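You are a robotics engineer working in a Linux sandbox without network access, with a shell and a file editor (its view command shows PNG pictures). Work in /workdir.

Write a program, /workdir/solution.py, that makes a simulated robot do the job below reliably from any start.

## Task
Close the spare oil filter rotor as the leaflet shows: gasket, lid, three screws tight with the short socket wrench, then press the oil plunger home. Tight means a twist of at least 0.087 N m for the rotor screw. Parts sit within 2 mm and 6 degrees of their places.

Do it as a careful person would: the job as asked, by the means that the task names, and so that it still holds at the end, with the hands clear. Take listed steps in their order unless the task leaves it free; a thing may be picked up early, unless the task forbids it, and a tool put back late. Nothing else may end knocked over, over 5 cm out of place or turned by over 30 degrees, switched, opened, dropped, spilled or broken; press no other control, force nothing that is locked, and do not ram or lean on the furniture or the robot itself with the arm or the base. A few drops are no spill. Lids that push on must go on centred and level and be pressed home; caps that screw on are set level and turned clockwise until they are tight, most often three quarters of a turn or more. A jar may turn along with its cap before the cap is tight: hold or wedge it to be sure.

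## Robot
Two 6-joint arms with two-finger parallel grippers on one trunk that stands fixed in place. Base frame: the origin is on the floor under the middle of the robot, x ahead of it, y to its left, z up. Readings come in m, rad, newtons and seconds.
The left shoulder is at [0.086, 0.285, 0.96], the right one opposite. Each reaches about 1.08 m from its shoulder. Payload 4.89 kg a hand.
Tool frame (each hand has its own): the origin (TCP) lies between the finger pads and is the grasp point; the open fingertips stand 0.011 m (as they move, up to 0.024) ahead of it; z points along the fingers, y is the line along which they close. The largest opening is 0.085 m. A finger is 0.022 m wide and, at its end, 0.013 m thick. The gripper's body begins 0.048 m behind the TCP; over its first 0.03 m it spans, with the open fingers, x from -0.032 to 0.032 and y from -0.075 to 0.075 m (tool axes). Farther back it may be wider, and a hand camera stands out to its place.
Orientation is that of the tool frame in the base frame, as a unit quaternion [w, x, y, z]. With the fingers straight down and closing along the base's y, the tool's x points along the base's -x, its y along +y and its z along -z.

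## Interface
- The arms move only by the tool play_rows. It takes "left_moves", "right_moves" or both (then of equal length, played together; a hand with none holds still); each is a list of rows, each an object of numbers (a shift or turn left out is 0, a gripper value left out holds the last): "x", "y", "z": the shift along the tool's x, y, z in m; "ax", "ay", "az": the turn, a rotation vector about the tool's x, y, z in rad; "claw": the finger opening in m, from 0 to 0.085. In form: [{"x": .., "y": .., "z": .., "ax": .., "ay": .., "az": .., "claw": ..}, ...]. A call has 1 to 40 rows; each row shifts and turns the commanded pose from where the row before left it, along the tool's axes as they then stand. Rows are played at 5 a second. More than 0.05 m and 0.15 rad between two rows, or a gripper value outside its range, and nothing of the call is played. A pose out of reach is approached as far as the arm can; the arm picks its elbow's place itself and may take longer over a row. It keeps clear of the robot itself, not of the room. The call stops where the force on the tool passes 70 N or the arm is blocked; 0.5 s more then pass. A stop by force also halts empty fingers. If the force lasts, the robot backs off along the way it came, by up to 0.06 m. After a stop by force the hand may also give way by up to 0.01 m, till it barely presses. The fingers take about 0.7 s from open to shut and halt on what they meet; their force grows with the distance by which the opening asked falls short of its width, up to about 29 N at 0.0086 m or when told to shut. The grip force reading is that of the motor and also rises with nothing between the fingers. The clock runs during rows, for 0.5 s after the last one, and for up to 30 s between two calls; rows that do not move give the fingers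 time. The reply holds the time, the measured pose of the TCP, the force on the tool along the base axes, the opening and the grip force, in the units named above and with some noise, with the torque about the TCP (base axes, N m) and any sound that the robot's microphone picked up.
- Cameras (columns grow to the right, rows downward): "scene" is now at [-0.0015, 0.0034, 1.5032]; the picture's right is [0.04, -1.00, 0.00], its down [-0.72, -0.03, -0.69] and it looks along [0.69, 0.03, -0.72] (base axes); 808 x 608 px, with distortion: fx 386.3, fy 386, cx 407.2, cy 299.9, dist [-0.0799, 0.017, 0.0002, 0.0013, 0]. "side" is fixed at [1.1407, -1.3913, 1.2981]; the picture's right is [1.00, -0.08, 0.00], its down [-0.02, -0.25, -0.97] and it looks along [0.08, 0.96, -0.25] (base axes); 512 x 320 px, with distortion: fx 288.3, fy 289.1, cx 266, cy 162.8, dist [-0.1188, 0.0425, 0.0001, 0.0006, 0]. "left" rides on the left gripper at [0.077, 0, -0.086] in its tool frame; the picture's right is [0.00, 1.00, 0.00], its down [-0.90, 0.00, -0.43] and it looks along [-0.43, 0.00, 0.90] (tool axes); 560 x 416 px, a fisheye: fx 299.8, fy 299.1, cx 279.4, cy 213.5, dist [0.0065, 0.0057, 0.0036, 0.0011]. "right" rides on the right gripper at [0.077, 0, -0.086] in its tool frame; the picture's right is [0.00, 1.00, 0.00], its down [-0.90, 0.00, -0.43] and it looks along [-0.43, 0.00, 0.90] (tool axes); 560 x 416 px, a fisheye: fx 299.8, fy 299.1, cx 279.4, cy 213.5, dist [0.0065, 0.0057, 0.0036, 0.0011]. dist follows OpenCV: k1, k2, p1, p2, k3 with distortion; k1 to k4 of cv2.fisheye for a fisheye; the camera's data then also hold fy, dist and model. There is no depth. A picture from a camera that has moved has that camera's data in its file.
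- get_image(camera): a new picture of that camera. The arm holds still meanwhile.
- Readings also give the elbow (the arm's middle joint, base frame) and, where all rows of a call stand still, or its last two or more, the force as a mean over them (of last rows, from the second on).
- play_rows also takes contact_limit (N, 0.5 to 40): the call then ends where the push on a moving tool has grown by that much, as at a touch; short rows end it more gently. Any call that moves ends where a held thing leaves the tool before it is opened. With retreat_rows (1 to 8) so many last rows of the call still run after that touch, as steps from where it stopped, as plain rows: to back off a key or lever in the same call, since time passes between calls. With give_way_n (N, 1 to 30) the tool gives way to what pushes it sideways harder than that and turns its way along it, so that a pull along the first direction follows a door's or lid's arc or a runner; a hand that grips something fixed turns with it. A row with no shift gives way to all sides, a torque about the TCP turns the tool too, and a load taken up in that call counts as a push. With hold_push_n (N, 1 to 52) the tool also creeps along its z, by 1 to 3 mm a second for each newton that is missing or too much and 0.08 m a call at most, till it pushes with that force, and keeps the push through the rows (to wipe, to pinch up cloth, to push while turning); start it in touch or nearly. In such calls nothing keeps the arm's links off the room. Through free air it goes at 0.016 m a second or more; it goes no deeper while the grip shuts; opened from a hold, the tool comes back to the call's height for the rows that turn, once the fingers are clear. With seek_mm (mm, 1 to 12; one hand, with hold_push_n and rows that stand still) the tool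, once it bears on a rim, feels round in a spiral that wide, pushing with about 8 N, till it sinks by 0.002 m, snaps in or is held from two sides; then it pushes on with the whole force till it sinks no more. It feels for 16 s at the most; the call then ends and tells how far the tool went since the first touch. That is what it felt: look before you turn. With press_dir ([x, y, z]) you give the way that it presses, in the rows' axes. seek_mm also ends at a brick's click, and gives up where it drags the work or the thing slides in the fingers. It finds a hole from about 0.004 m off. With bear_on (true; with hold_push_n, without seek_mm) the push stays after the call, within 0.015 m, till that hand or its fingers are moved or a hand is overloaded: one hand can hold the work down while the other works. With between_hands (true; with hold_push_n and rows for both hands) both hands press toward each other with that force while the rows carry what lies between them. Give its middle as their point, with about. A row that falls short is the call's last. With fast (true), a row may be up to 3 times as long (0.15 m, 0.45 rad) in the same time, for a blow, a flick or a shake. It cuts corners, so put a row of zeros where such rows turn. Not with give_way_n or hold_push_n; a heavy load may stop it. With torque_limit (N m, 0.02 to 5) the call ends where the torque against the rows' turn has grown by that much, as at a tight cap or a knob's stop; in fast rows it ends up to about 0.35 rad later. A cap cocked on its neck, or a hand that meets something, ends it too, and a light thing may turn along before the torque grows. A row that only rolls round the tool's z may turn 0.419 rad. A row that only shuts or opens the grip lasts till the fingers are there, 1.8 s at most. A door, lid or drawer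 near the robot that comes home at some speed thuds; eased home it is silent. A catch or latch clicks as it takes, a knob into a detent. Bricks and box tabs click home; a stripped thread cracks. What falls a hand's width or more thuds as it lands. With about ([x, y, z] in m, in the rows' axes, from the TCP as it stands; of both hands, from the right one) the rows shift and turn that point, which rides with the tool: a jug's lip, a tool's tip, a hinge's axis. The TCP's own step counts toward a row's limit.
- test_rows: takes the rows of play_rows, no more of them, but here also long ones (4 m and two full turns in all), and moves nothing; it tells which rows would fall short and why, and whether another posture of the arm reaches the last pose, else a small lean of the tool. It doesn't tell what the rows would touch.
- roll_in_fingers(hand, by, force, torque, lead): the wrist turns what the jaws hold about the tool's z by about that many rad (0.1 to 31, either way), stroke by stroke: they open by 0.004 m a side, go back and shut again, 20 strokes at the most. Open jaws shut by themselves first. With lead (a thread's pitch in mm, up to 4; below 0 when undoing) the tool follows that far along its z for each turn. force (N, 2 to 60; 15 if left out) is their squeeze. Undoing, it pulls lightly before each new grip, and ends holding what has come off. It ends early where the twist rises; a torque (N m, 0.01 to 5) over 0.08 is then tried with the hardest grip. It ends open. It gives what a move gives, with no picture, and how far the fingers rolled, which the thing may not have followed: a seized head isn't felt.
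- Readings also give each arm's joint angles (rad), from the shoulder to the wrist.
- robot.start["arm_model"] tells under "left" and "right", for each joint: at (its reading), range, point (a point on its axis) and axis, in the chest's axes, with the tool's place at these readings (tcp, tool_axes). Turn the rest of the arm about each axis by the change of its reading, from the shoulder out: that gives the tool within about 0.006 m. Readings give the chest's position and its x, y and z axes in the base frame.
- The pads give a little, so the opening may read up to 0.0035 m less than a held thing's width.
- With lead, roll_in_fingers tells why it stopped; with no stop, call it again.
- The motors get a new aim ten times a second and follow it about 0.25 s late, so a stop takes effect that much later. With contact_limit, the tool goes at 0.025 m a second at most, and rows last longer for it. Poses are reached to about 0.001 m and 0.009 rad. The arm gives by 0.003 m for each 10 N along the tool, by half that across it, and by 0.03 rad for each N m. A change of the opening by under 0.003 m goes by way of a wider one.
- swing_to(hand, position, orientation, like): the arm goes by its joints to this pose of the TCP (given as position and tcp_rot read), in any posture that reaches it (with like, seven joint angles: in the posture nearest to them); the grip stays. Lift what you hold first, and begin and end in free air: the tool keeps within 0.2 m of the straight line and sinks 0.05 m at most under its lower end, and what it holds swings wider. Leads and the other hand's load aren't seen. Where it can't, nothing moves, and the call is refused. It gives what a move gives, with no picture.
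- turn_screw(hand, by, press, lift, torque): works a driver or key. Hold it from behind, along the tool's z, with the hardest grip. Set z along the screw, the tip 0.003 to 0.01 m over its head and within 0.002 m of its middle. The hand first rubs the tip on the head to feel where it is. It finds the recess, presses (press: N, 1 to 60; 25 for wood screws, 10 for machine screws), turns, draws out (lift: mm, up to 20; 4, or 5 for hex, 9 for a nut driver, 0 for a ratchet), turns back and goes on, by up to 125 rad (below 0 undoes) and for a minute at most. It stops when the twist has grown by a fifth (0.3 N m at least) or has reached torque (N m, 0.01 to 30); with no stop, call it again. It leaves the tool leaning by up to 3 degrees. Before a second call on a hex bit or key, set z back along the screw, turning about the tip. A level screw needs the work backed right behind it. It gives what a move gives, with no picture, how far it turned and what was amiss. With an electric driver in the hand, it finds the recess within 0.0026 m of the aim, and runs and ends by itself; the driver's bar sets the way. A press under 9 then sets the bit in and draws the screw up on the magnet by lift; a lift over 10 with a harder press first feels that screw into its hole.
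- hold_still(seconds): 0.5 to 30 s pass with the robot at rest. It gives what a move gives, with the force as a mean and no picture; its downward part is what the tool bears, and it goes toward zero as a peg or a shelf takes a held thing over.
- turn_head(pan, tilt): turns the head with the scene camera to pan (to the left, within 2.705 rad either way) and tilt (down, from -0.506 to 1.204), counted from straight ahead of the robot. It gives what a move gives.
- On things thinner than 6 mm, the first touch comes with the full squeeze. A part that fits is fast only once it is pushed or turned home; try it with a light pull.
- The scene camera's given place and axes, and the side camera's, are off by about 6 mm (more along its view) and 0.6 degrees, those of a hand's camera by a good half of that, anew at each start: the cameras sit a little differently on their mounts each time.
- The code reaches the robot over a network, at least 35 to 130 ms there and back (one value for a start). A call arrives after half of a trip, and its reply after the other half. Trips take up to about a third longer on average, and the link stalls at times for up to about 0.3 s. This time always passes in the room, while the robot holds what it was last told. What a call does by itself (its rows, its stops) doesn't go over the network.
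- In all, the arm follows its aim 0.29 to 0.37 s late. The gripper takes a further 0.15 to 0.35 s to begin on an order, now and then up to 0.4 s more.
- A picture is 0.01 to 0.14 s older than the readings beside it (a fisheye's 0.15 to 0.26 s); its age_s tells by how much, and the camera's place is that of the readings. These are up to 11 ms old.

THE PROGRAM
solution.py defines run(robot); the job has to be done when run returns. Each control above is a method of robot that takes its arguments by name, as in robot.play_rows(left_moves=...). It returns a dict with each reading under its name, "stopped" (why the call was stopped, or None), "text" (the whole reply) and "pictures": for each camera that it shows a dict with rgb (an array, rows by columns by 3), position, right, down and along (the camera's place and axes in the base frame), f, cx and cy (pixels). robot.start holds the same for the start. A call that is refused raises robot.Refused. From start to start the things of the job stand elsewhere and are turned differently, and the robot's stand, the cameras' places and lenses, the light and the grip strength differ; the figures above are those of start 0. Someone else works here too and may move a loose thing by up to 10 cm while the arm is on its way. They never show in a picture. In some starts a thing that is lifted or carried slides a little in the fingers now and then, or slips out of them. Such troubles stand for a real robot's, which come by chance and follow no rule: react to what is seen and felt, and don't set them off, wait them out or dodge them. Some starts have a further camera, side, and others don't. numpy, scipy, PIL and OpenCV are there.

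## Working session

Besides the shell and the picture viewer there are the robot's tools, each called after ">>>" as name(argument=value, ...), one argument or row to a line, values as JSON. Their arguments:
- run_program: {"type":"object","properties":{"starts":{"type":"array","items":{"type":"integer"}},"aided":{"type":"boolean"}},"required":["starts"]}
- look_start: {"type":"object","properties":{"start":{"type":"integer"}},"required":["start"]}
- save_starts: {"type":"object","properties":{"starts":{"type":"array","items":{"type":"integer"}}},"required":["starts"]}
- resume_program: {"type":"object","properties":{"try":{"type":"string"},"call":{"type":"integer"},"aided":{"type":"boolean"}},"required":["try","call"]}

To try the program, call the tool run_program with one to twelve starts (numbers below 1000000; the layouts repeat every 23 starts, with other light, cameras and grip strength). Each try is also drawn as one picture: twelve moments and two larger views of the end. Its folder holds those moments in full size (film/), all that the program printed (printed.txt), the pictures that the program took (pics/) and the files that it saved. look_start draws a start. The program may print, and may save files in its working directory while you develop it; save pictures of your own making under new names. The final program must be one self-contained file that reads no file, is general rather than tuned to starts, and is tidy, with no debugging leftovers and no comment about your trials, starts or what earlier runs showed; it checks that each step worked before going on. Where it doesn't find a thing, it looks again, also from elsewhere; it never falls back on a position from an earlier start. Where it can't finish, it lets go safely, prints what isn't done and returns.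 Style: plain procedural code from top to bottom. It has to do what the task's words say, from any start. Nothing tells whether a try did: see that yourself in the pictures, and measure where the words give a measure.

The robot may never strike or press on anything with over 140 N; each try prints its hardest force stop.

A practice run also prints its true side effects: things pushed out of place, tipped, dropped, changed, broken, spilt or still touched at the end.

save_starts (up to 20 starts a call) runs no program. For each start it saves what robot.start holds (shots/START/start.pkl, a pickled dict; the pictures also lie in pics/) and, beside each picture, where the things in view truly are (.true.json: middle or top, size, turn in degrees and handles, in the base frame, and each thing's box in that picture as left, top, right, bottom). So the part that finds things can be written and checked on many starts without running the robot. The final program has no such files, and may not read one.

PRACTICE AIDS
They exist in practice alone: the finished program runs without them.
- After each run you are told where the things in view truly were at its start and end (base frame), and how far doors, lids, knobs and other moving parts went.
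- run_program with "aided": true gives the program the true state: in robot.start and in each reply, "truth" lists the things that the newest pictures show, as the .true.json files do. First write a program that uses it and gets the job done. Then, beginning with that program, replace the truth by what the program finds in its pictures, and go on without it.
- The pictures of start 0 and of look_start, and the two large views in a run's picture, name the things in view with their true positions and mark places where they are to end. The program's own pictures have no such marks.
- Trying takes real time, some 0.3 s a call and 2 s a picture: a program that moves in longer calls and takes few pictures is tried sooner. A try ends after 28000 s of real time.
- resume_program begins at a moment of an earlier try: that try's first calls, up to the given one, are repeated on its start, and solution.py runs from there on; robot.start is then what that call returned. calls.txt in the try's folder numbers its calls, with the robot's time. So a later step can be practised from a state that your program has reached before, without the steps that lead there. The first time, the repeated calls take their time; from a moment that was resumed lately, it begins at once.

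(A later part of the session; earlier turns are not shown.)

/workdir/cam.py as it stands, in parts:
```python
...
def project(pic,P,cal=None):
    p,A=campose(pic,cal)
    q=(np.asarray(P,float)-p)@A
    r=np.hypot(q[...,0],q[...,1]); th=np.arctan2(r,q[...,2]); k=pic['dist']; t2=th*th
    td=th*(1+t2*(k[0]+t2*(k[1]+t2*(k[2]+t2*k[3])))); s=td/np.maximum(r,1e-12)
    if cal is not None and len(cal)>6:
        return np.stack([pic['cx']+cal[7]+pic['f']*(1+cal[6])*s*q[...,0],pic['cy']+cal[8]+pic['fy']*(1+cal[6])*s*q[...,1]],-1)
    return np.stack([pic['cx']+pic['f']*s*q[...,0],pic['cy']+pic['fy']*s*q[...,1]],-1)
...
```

>>> run_program(
  starts=[16,17,18,19,20,21,22],
  aided=true,
)

```text
start 16: the program ran to its end; ended at 83 s after 63 calls; force stops 0; side effects: none; picture: runs/021_start16/film.png
truly, at the start (base frame, m): rotor gasket middle [0.725, 0.28, 0.753], turned -65.0 degrees; rotor lid middle [0.832, 0.26, 0.752], turned -173.0 degrees; rotor screw middle [0.705, 0.112, 0.748], turned -72.0 degrees; oil plunger middle [0.847, 0.178, 0.751], turned 48.0 degrees; short socket wrench middle [0.85, -0.08, 0.807], turned 0.0 degrees; clogged air filter middle [0.84, -0.305, 0.775], turned -90.0 degrees; wing nut middle [0.785, -0.47, 0.851], turned -90.0 degrees
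truly, at the end (base frame, m): rotor gasket middle [0.725, 0.28, 0.753], turned -65.0 degrees; rotor lid middle [0.832, 0.26, 0.752], turned -173.0 degrees; rotor screw middle [0.869, 0.027, 0.748], turned 130.0 degrees; rotor screw middle [0.705, 0.112, 0.748], turned -72.0 degrees; rotor screw middle [0.739, -0.144, 0.748], turned 92.0 degrees; wing nut middle [0.785, -0.47, 0.851], turned -90.0 degrees; air cleaner cover middle [0.785, -0.47, 0.814], turned -90.0 degrees; clogged air filter middle [0.84, -0.305, 0.775], turned -90.0 degrees; oil filter leaflet middle [1.026, 0.12, 0.873], turned -90.0 degrees; red scrap tray middle [0.785, -0.655, 0.756], turned -90.0 degrees; short socket wrench middle [0.85, -0.08, 0.807], turned 0.0 degrees; air cleaner leaflet middle [1.026, -0.47, 0.873], turned -90.0 degrees

start 17: the program ran to its end; ended at 93 s after 67 calls; force stops 0; side effects: none; picture: runs/021_start17/film.png
truly, at the start (base frame, m): rotor gasket middle [0.675, 0.13, 0.753], turned -65.0 degrees; rotor lid middle [0.635, 0.011, 0.752], turned 126.0 degrees; rotor screw middle [0.747, -0.171, 0.748], turned 34.0 degrees; rotor screw middle [0.721, -0.243, 0.748], turned 24.0 degrees; rotor screw middle [0.821, -0.036, 0.748], turned -37.0 degrees; oil plunger middle [0.651, -0.076, 0.751], turned -85.0 degrees; short socket wrench middle [0.8, -0.23, 0.807], turned 0.0 degrees; clogged air filter middle [0.79, -0.455, 0.775], turned -90.0 degrees; wing nut middle [0.735, -0.62, 0.851], turned -90.0 degrees; air cleaner cover middle [0.735, -0.62, 0.814], turned -90.0 degrees; oil filter leaflet middle [0.961, 0.016, 0.873], turned -87.0 degrees
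truly, at the end (base frame, m): rotor gasket middle [0.675, 0.13, 0.753], turned -65.0 degrees; rotor lid middle [0.635, 0.011, 0.752], turned 126.0 degrees; rotor screw middle [0.747, -0.171, 0.748], turned 34.0 degrees; rotor screw middle [0.721, -0.243, 0.748], turned 24.0 degrees; rotor screw middle [0.816, 0.023, 0.745], turned -170.0 degrees; oil plunger middle [0.651, -0.076, 0.751], turned -85.0 degrees; wing nut middle [0.735, -0.62, 0.851], turned -90.0 degrees; clogged air filter middle [0.79, -0.455, 0.775], turned -90.0 degrees; air cleaner cover middle [0.735, -0.62, 0.814], turned -90.0 degrees; short socket wrench middle [0.8, -0.23, 0.807], turned 0.0 degrees; oil filter leaflet middle [0.961, 0.016, 0.873], turned -87.0 degrees; air cleaner leaflet middle [0.976, -0.62, 0.873], turned -90.0 degrees

start 18: the program ran to its end; ended at 89 s after 67 calls; force stops 0; side effects: none; picture: runs/021_start18/film.png
truly, at the start (base frame, m): rotor gasket middle [0.725, 0.18, 0.753], turned -65.0 degrees; rotor lid middle [0.83, 0.171, 0.752], turned -90.0 degrees; rotor screw middle [0.692, -0.248, 0.748], turned -49.0 degrees; rotor screw middle [0.69, -0.171, 0.748], turned -36.0 degrees; oil plunger middle [0.683, 0.067, 0.751], turned 111.0 degrees; short socket wrench middle [0.85, -0.18, 0.807], turned 0.0 degrees; clogged air filter middle [0.84, -0.405, 0.775], turned -90.0 degrees; wing nut middle [0.785, -0.57, 0.851], turned -90.0 degrees; air cleaner cover middle [0.785, -0.57, 0.814], turned -90.0 degrees
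truly, at the end (base frame, m): rotor gasket middle [0.725, 0.18, 0.753], turned -65.0 degrees; rotor lid middle [0.83, 0.171, 0.752], turned -90.0 degrees; rotor screw middle [0.692, -0.248, 0.748], turned -49.0 degrees; rotor screw middle [0.69, -0.171, 0.748], turned -36.0 degrees; rotor screw middle [0.86, 0.04, 0.748], turned 154.0 degrees; oil plunger middle [0.683, 0.067, 0.751], turned 111.0 degrees; wing nut middle [0.785, -0.57, 0.851], turned -90.0 degrees; air cleaner cover middle [0.785, -0.57, 0.814], turned -90.0 degrees; oil filter leaflet middle [0.998, 0.102, 0.873], turned -85.0 degrees; clogged air filter middle [0.84, -0.405, 0.775], turned -90.0 degrees; short socket wrench middle [0.85, -0.18, 0.807], turned 0.0 degrees

start 19: the program ran to its end; ended at 93 s after 67 calls; force stops 0; side effects: none; picture: runs/021_start19/film.png
truly, at the start (base frame, m): rotor gasket middle [0.675, 0.23, 0.753], turned -65.0 degrees; rotor lid middle [0.8, 0.324, 0.752], turned 37.0 degrees; rotor screw middle [0.644, -0.195, 0.748], turned -86.0 degrees; oil plunger middle [0.643, 0.1, 0.751], turned -96.0 degrees; short socket wrench middle [0.8, -0.13, 0.807], turned 0.0 degrees; clogged air filter middle [0.79, -0.355, 0.775], turned -90.0 degrees; wing nut middle [0.735, -0.52, 0.851], turned -90.0 degrees
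truly, at the end (base frame, m): rotor gasket middle [0.675, 0.23, 0.753], turned -65.0 degrees; rotor lid middle [0.771, 0.376, 0.752], turned 42.0 degrees; rotor screw middle [0.644, -0.195, 0.748], turned -86.0 degrees; rotor screw middle [0.78, 0.191, 0.748], turned 146.0 degrees; rotor screw middle [0.663, -0.003, 0.748], turned 119.0 degrees; oil plunger middle [0.643, 0.1, 0.751], turned -96.0 degrees; wing nut middle [0.735, -0.52, 0.851], turned -90.0 degrees; air cleaner cover middle [0.735, -0.52, 0.814], turned -90.0 degrees; clogged air filter middle [0.79, -0.355, 0.775], turned -90.0 degrees; oil filter leaflet middle [0.965, 0.055, 0.873], turned -91.0 degrees; short socket wrench middle [0.8, -0.13, 0.807], turned 0.0 degrees; red scrap tray middle [0.735, -0.705, 0.756], turned -90.0 degrees; air cleaner leaflet middle [0.976, -0.52, 0.873], turned -90.0 degrees

start 20: the program ran to its end; ended at 91 s after 67 calls; force stops 0; side effects: none; picture: runs/021_start20/film.png
truly, at the start (base frame, m): rotor gasket middle [0.675, 0.13, 0.753], turned -65.0 degrees; rotor lid middle [0.635, 0.013, 0.752], turned 150.0 degrees; rotor screw middle [0.806, -0.151, 0.748], turned 72.0 degrees; rotor screw middle [0.752, 0.064, 0.748], turned 169.0 degrees; rotor screw middle [0.73, -0.357, 0.748], turned -121.0 degrees; oil plunger middle [0.744, -0.177, 0.751], turned 5.0 degrees; short socket wrench middle [0.8, -0.23, 0.807], turned 0.0 degrees; clogged air filter middle [0.79, -0.455, 0.775], turned -90.0 degrees; wing nut middle [0.735, -0.62, 0.851], turned -90.0 degrees; oil filter leaflet middle [0.948, -0.022, 0.873], turned -85.0 degrees; air cleaner cover middle [0.735, -0.62, 0.814], turned -90.0 degrees
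truly, at the end (base frame, m): rotor gasket middle [0.675, 0.13, 0.753], turned -65.0 degrees; rotor lid middle [0.635, 0.013, 0.752], turned 150.0 degrees; rotor screw middle [0.806, -0.151, 0.748], turned 72.0 degrees; rotor screw middle [0.752, 0.064, 0.748], turned 169.0 degrees; rotor screw middle [0.73, -0.357, 0.748], turned -121.0 degrees; oil plunger middle [0.744, -0.177, 0.751], turned 5.0 degrees; wing nut middle [0.735, -0.62, 0.851], turned -90.0 degrees; clogged air filter middle [0.79, -0.455, 0.775], turned -90.0 degrees; air cleaner cover middle [0.735, -0.62, 0.814], turned -90.0 degrees; short socket wrench middle [0.8, -0.23, 0.807], turned 0.0 degrees; oil filter leaflet middle [0.948, -0.022, 0.873], turned -85.0 degrees; air cleaner leaflet middle [0.976, -0.62, 0.873], turned -90.0 degrees

start 21: the program ran to its end; ended at 87 s after 67 calls; force stops 0; side effects: none; picture: runs/021_start21/film.png
truly, at the start (base frame, m): rotor gasket middle [0.675, 0.18, 0.753], turned -65.0 degrees; rotor lid middle [0.794, 0.183, 0.752], turned -16.0 degrees; rotor screw middle [0.715, -0.072, 0.748], turned 178.0 degrees; oil plunger middle [0.817, -0.09, 0.751], turned -126.0 degrees; short socket wrench middle [0.8, -0.18, 0.807], turned 0.0 degrees; wing nut middle [0.735, -0.57, 0.851], turned -90.0 degrees; clogged air filter middle [0.79, -0.405, 0.775], turned -90.0 degrees; air cleaner cover middle [0.735, -0.57, 0.814], turned -90.0 degrees
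truly, at the end (base frame, m): rotor gasket middle [0.675, 0.18, 0.753], turned -65.0 degrees; rotor lid middle [0.794, 0.183, 0.752], turned -16.0 degrees; rotor screw middle [0.757, -0.096, 0.748], turned -160.0 degrees; rotor screw middle [0.715, -0.072, 0.748], turned 178.0 degrees; oil plunger middle [0.817, -0.09, 0.751], turned -126.0 degrees; wing nut middle [0.735, -0.57, 0.851], turned -90.0 degrees; air cleaner cover middle [0.735, -0.57, 0.814], turned -90.0 degrees; clogged air filter middle [0.79, -0.405, 0.775], turned -90.0 degrees; short socket wrench middle [0.8, -0.18, 0.807], turned 0.0 degrees; oil filter leaflet middle [0.976, 0.02, 0.873], turned -90.0 degrees; air cleaner leaflet middle [0.976, -0.57, 0.873], turned -90.0 degrees; red scrap tray middle [0.735, -0.755, 0.756], turned -90.0 degrees

start 22: the program ran to its end; ended at 92 s after 67 calls; force stops 0; side effects: none; picture: runs/021_start22/film.png
truly, at the start (base frame, m): rotor gasket middle [0.675, 0.08, 0.753], turned -65.0 degrees; rotor lid middle [0.795, 0.156, 0.752], turned -167.0 degrees; rotor screw middle [0.623, -0.083, 0.748], turned 29.0 degrees; rotor screw middle [0.752, -0.209, 0.748], turned -142.0 degrees; rotor screw middle [0.769, -0.382, 0.748], turned -166.0 degrees; oil plunger middle [0.647, -0.359, 0.751], turned 21.0 degrees; short socket wrench middle [0.8, -0.28, 0.807], turned 0.0 degrees; clogged air filter middle [0.79, -0.505, 0.775], turned -90.0 degrees; wing nut middle [0.735, -0.67, 0.851], turned -90.0 degrees; air cleaner cover middle [0.735, -0.67, 0.814], turned -90.0 degrees
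truly, at the end (base frame, m): rotor gasket middle [0.675, 0.08, 0.753], turned -65.0 degrees; rotor lid middle [0.795, 0.156, 0.752], turned -167.0 degrees; rotor screw middle [0.623, -0.083, 0.748], turned 29.0 degrees; rotor screw middle [0.752, -0.209, 0.748], turned -142.0 degrees; rotor screw middle [0.769, -0.382, 0.748], turned -166.0 degrees; oil plunger middle [0.647, -0.359, 0.751], turned 21.0 degrees; short socket wrench middle [0.8, -0.28, 0.807], turned 0.0 degrees; clogged air filter middle [0.79, -0.505, 0.775], turned -90.0 degrees; wing nut middle [0.735, -0.67, 0.851], turned -90.0 degrees; air cleaner cover middle [0.735, -0.67, 0.814], turned -90.0 degrees; oil filter leaflet middle [0.976, -0.08, 0.873], turned -90.0 degrees
```

```bash
cd /workdir && cat > dset.py <<'EOF'
import pickle,glob,cv2,numpy as np
def load(s):
    f=[f for f in glob.glob(f'runs/0[12][901]_start{s}/data.pkl')][0]
    d=pickle.load(open(f,'rb'))
    for k,v in d.items():
        if isinstance(v,dict): v['pic']['rgb']=cv2.imdecode(v['pic']['png'],1)
    return d
def mosaic(ims,out,cols,scale=1):
    ims=[cv2.resize(i,None,fx=scale,fy=scale,interpolation=cv2.INTER_AREA if scale<1 else cv2.INTER_CUBIC) if scale!=1 else i for i in ims]
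    ims=[np.clip(i,0,255).astype(np.uint8) for i in ims]
    ims=[np.dstack([i]*3) if i.ndim==2 else i for i in ims]
    while len(ims)%cols: ims.append(np.zeros_like(ims[0]))
    cv2.imwrite(out,np.vstack([np.hstack(ims[i:i+cols]) for i in range(0,len(ims),cols)])[:,:,::-1])
def label(im,t):
    im=np.ascontiguousarray(np.clip(im,0,255).astype(np.uint8)); cv2.putText(im,str(t),(4,16),0,0.55,(255,0,0),2); return im
EOF
python - <<'EOF'
from dset import *
d=load(5)
mosaic([label(v['pic']['rgb'][::-1,::-1],k) for k,v in d.items() if isinstance(v,dict)],'v/a.png',5,0.68)
EOF
```

```text
(no output)
```

View /workdir/v/a.png

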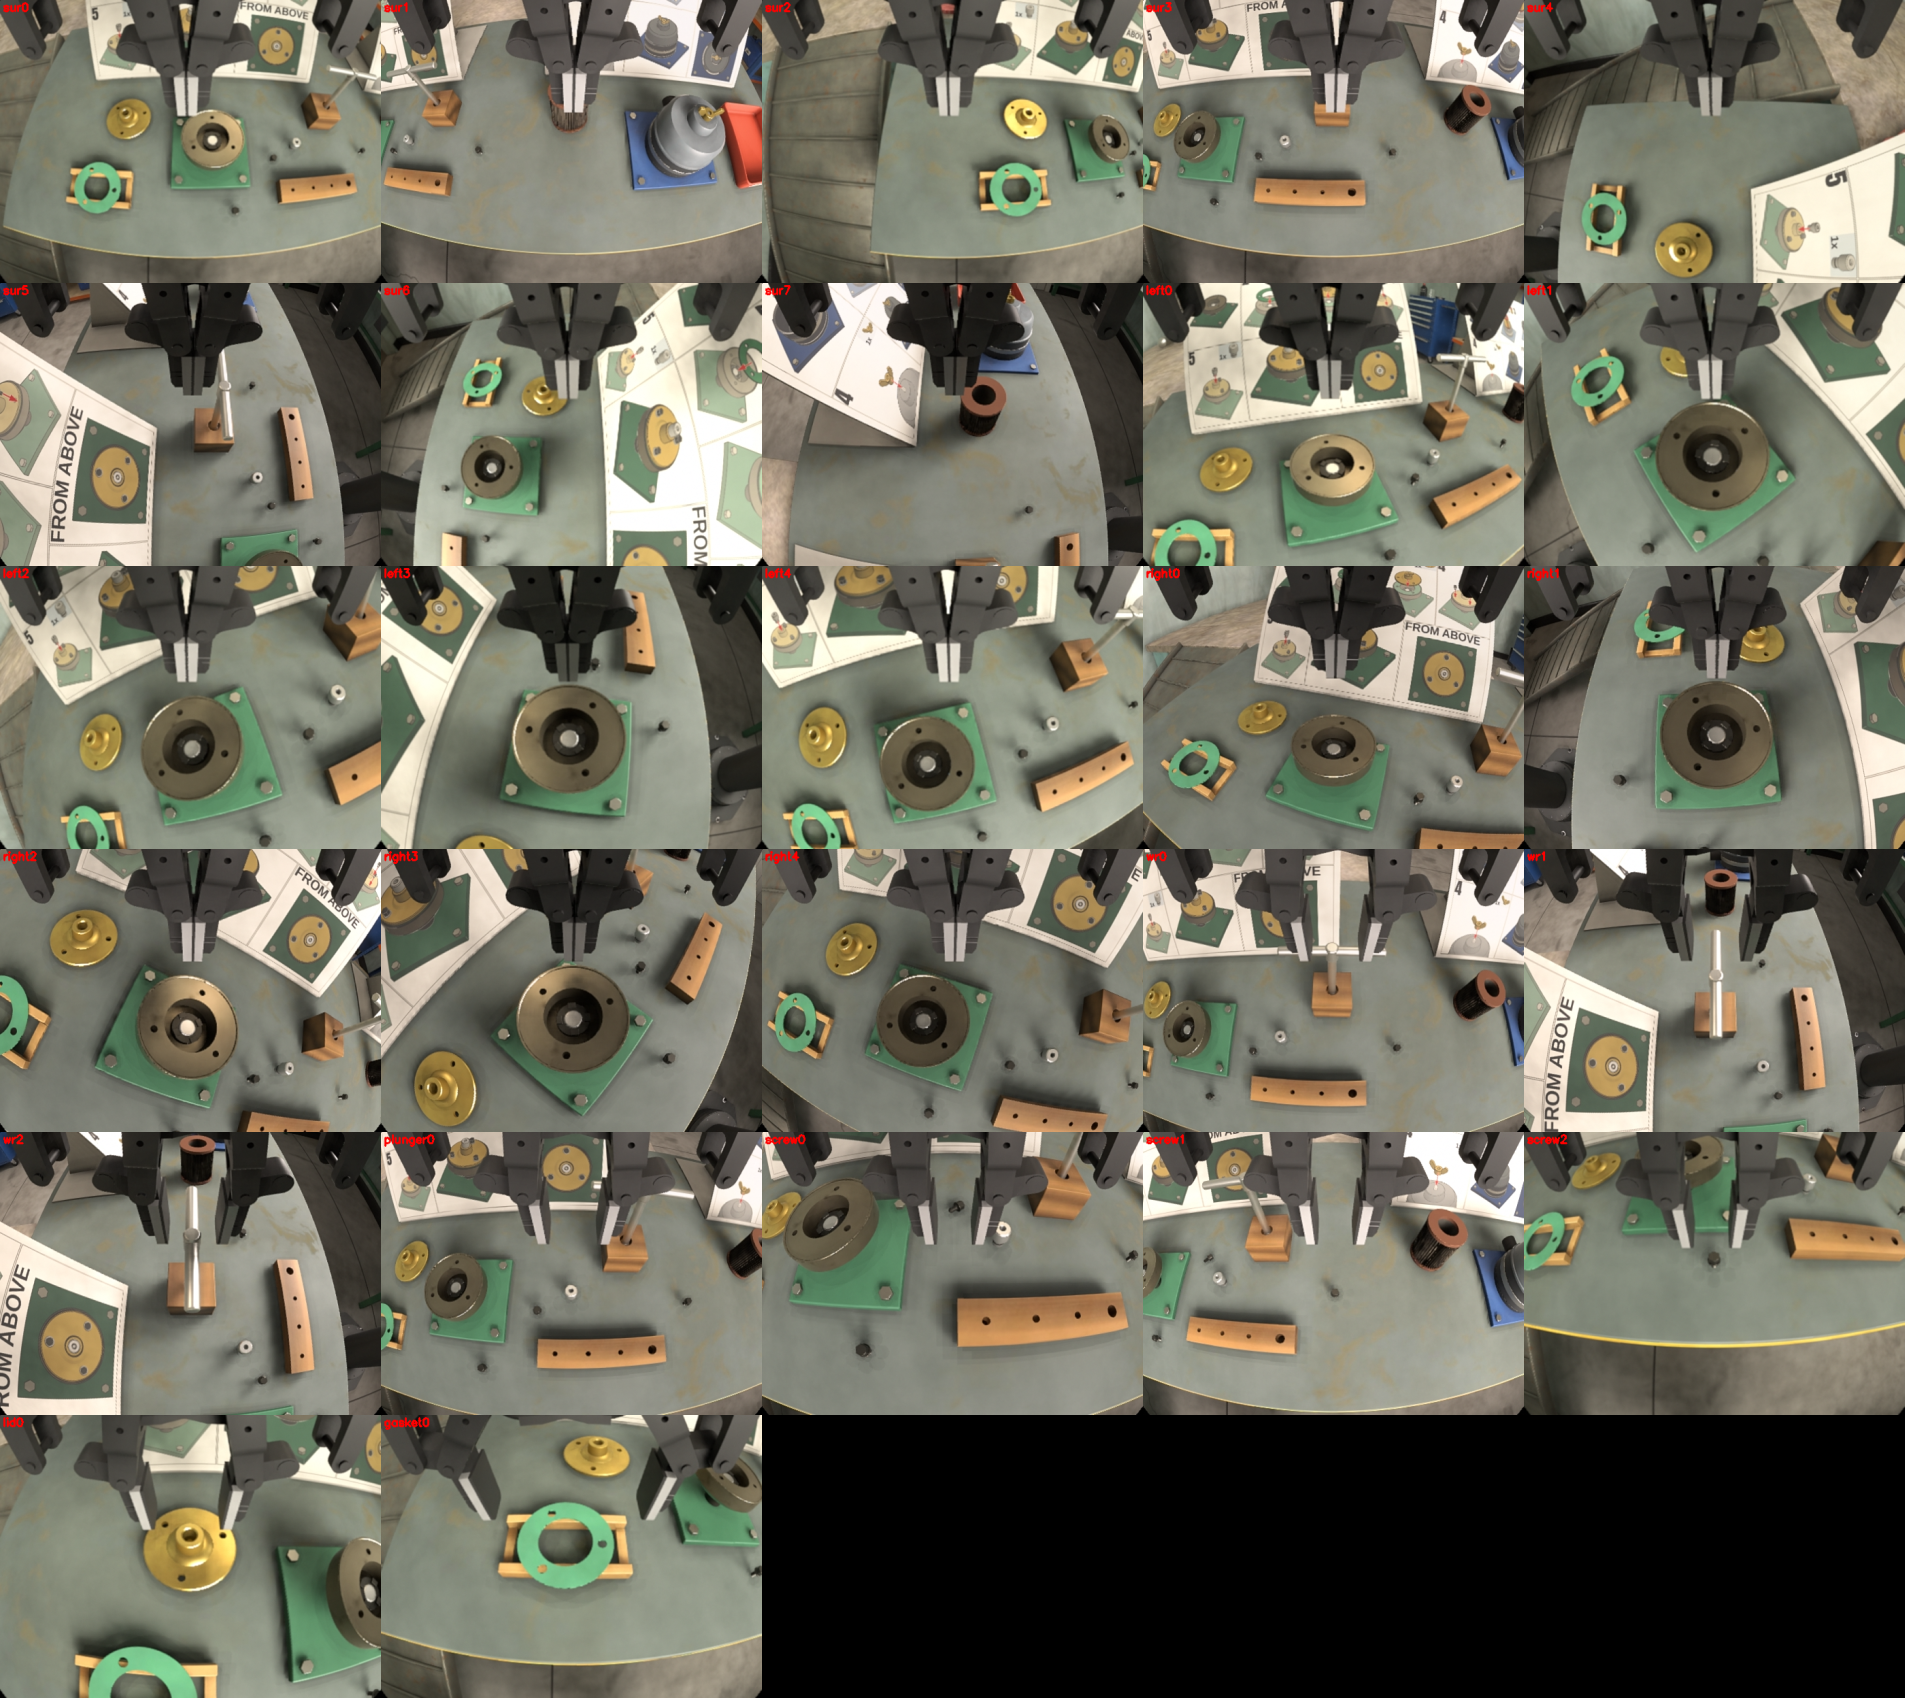

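```bash
cd /workdir && python - <<'EOF'
from dset import *
ims=[]
for s in range(23):
    d=load(s); k='sur3' if s%2 else 'sur0'
    ims.append(label(d[k]['pic']['rgb'][::-1,::-1][100:380],f'{s} {k}'))
mosaic(ims,'v/a.png',4,0.85)
EOF
```

```text
(no output)
```

View /workdir/v/a.png

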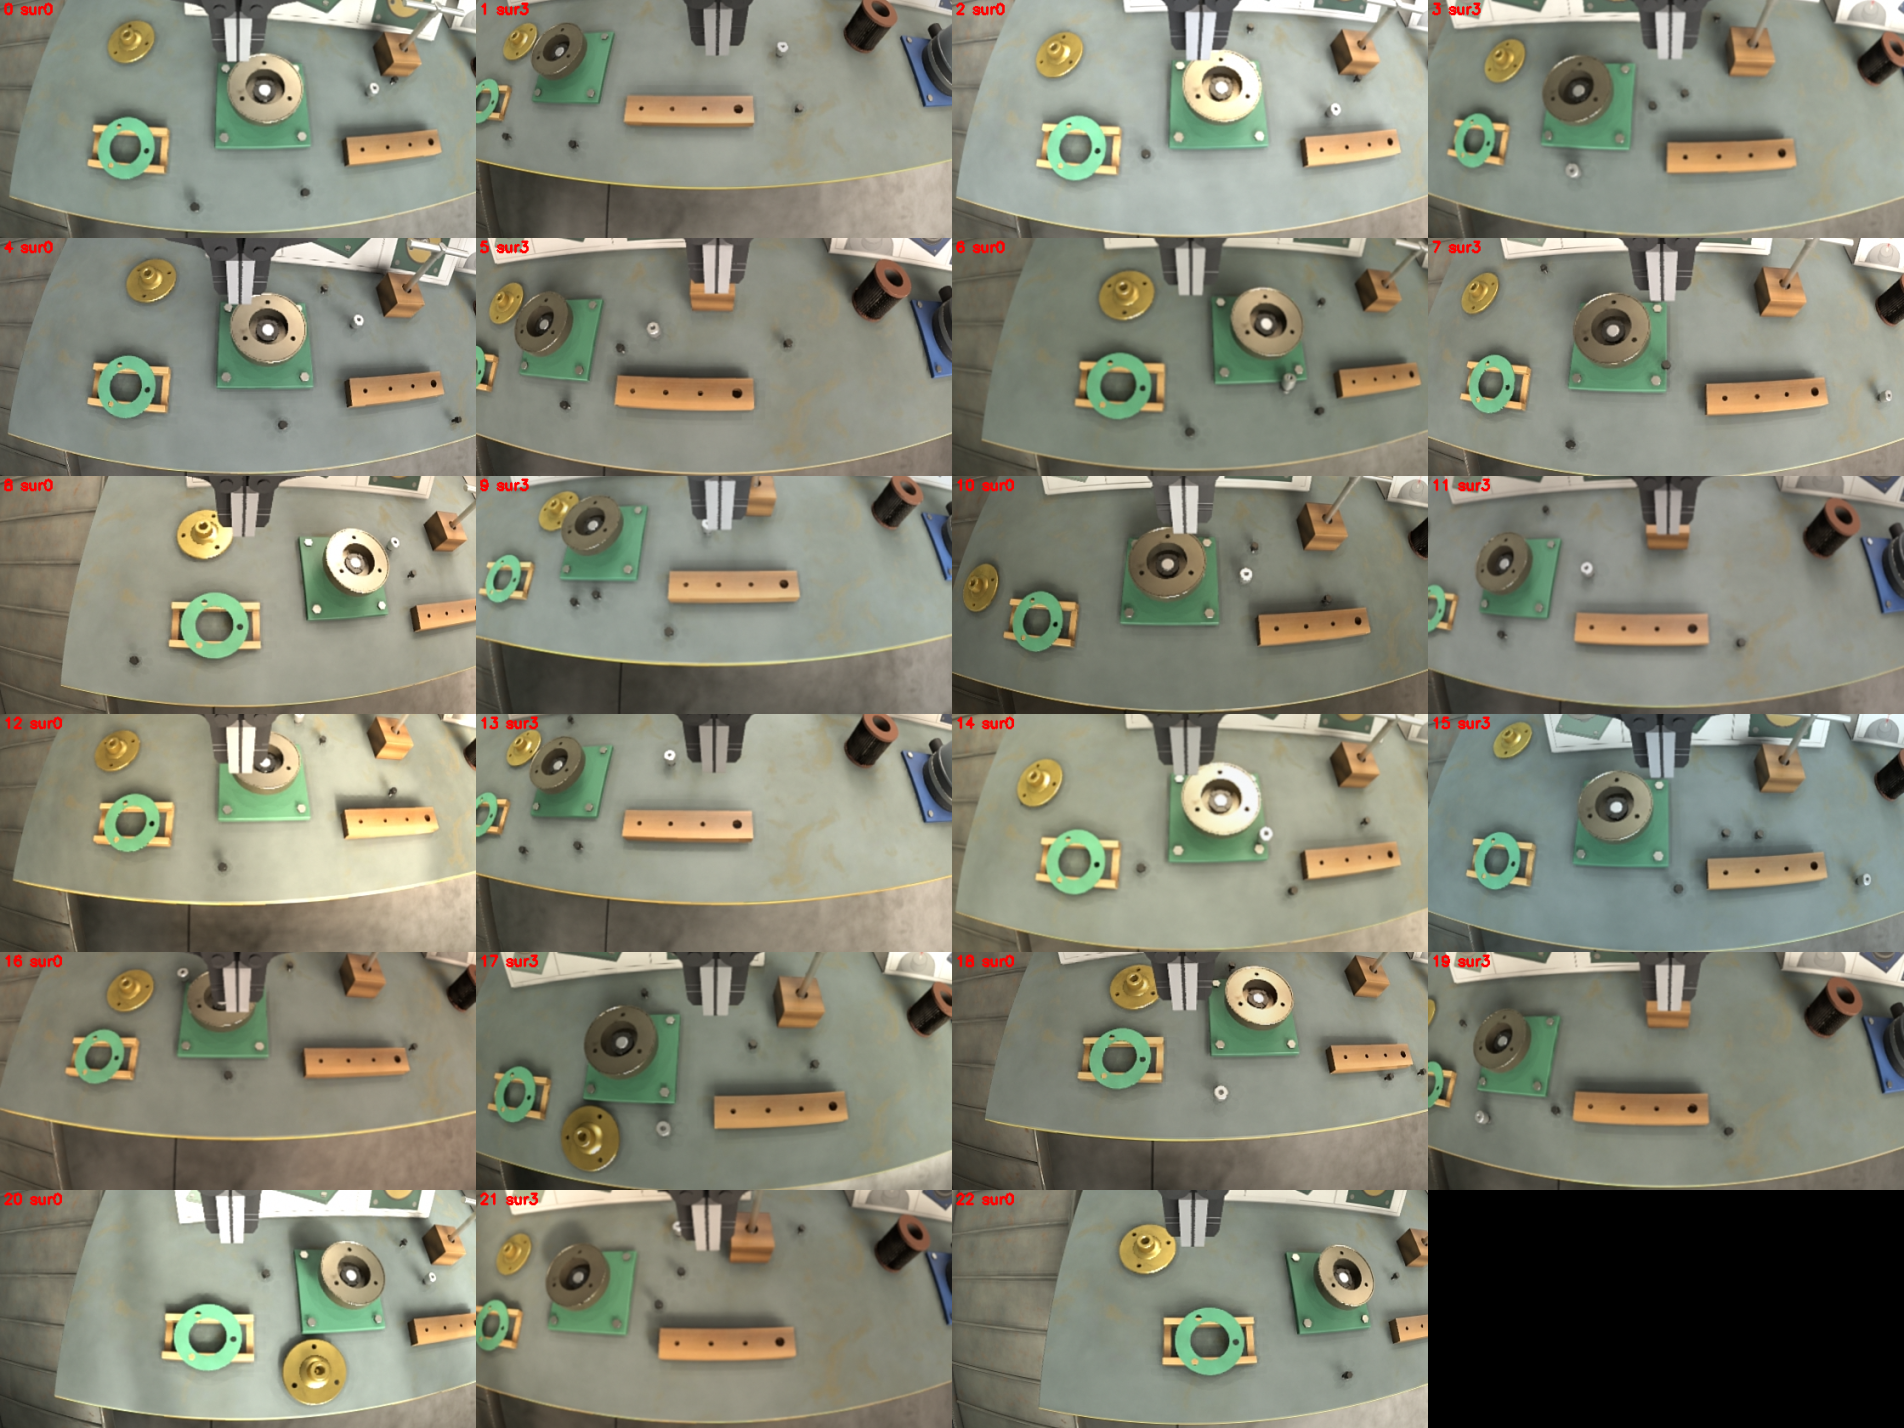

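```bash
cd /workdir && python - <<'EOF'
from dset import *
from cam import project
ims=[];seen=set()
for s in range(23):
    d=load(s)
    for k,v in d.items():
        if not isinstance(v,dict) or not k.startswith(('screw','plunger')): continue
        for t in v['truth']:
            if t['name'] not in('rotor screw','oil plunger'): continue
            dist=np.linalg.norm(v['pic']['position']-t['centre'])
            key=(s,tuple(t['centre']))
            if t['tilt']>5 and key not in seen: print(s,k,t); 
            if (t['tilt']>5 and dist<0.24 and key not in seen) or (dist<0.19 and np.linalg.norm((v['pose'][0]-t['centre'])[:2])<0.01 and len(ims)<54 and (s%2==0 or 'plu' in k)):
                u,w=project(v['pic'],t['centre']); im=cv2.getRectSubPix(v['pic']['rgb'],(56,56),(float(u),float(w)))[::-1,::-1]
                ims.append(label(cv2.resize(im,None,fx=3.6,fy=3.6,interpolation=cv2.INTER_CUBIC),f'{s} {t["tilt"]}'))
            if t['tilt']>5: seen.add(key)
mosaic(ims,'v/a.png',9)
EOF
```

```text
1 screw0 {'name': 'rotor screw', 'centre': [0.775, -0.287, 0.745], 'size': [0.01, 0.01, 0.016], 'yaw': -154.0, 'tilt': 102, 'foot_top_z': [0.737, 0.754]}
1 screw1 {'name': 'rotor screw', 'centre': [0.784, -0.297, 0.745], 'size': [0.01, 0.01, 0.016], 'yaw': -151.0, 'tilt': 100, 'foot_top_z': [0.737, 0.754]}
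5 screw0 {'name': 'rotor screw', 'centre': [0.778, -0.027, 0.745], 'size': [0.01, 0.01, 0.016], 'yaw': 43.0, 'tilt': 95, 'foot_top_z': [0.737, 0.753]}
6 plunger0 {'name': 'oil plunger', 'centre': [0.675, -0.008, 0.752], 'size': [0.015, 0.015, 0.022], 'yaw': -142.0, 'tilt': 29, 'foot_top_z': [0.737, 0.766]}
8 screw1 {'name': 'rotor screw', 'centre': [0.615, -0.376, 0.745], 'size': [0.01, 0.01, 0.016], 'yaw': 123.0, 'tilt': 102, 'foot_top_z': [0.739, 0.752]}
13 screw0 {'name': 'rotor screw', 'centre': [0.884, 0.05, 0.745], 'size': [0.01, 0.01, 0.016], 'yaw': -99.0, 'tilt': 101, 'foot_top_z': [0.737, 0.754]}
15 screw2 {'name': 'rotor screw', 'centre': [0.646, -0.06, 0.745], 'size': [0.01, 0.01, 0.016], 'yaw': 176.0, 'tilt': 101, 'foot_top_z': [0.739, 0.752]}
17 screw2 {'name': 'rotor screw', 'centre': [0.816, 0.023, 0.745], 'size': [0.01, 0.01, 0.016], 'yaw': -170.0, 'tilt': 102, 'foot_top_z': [0.739, 0.752]}
```

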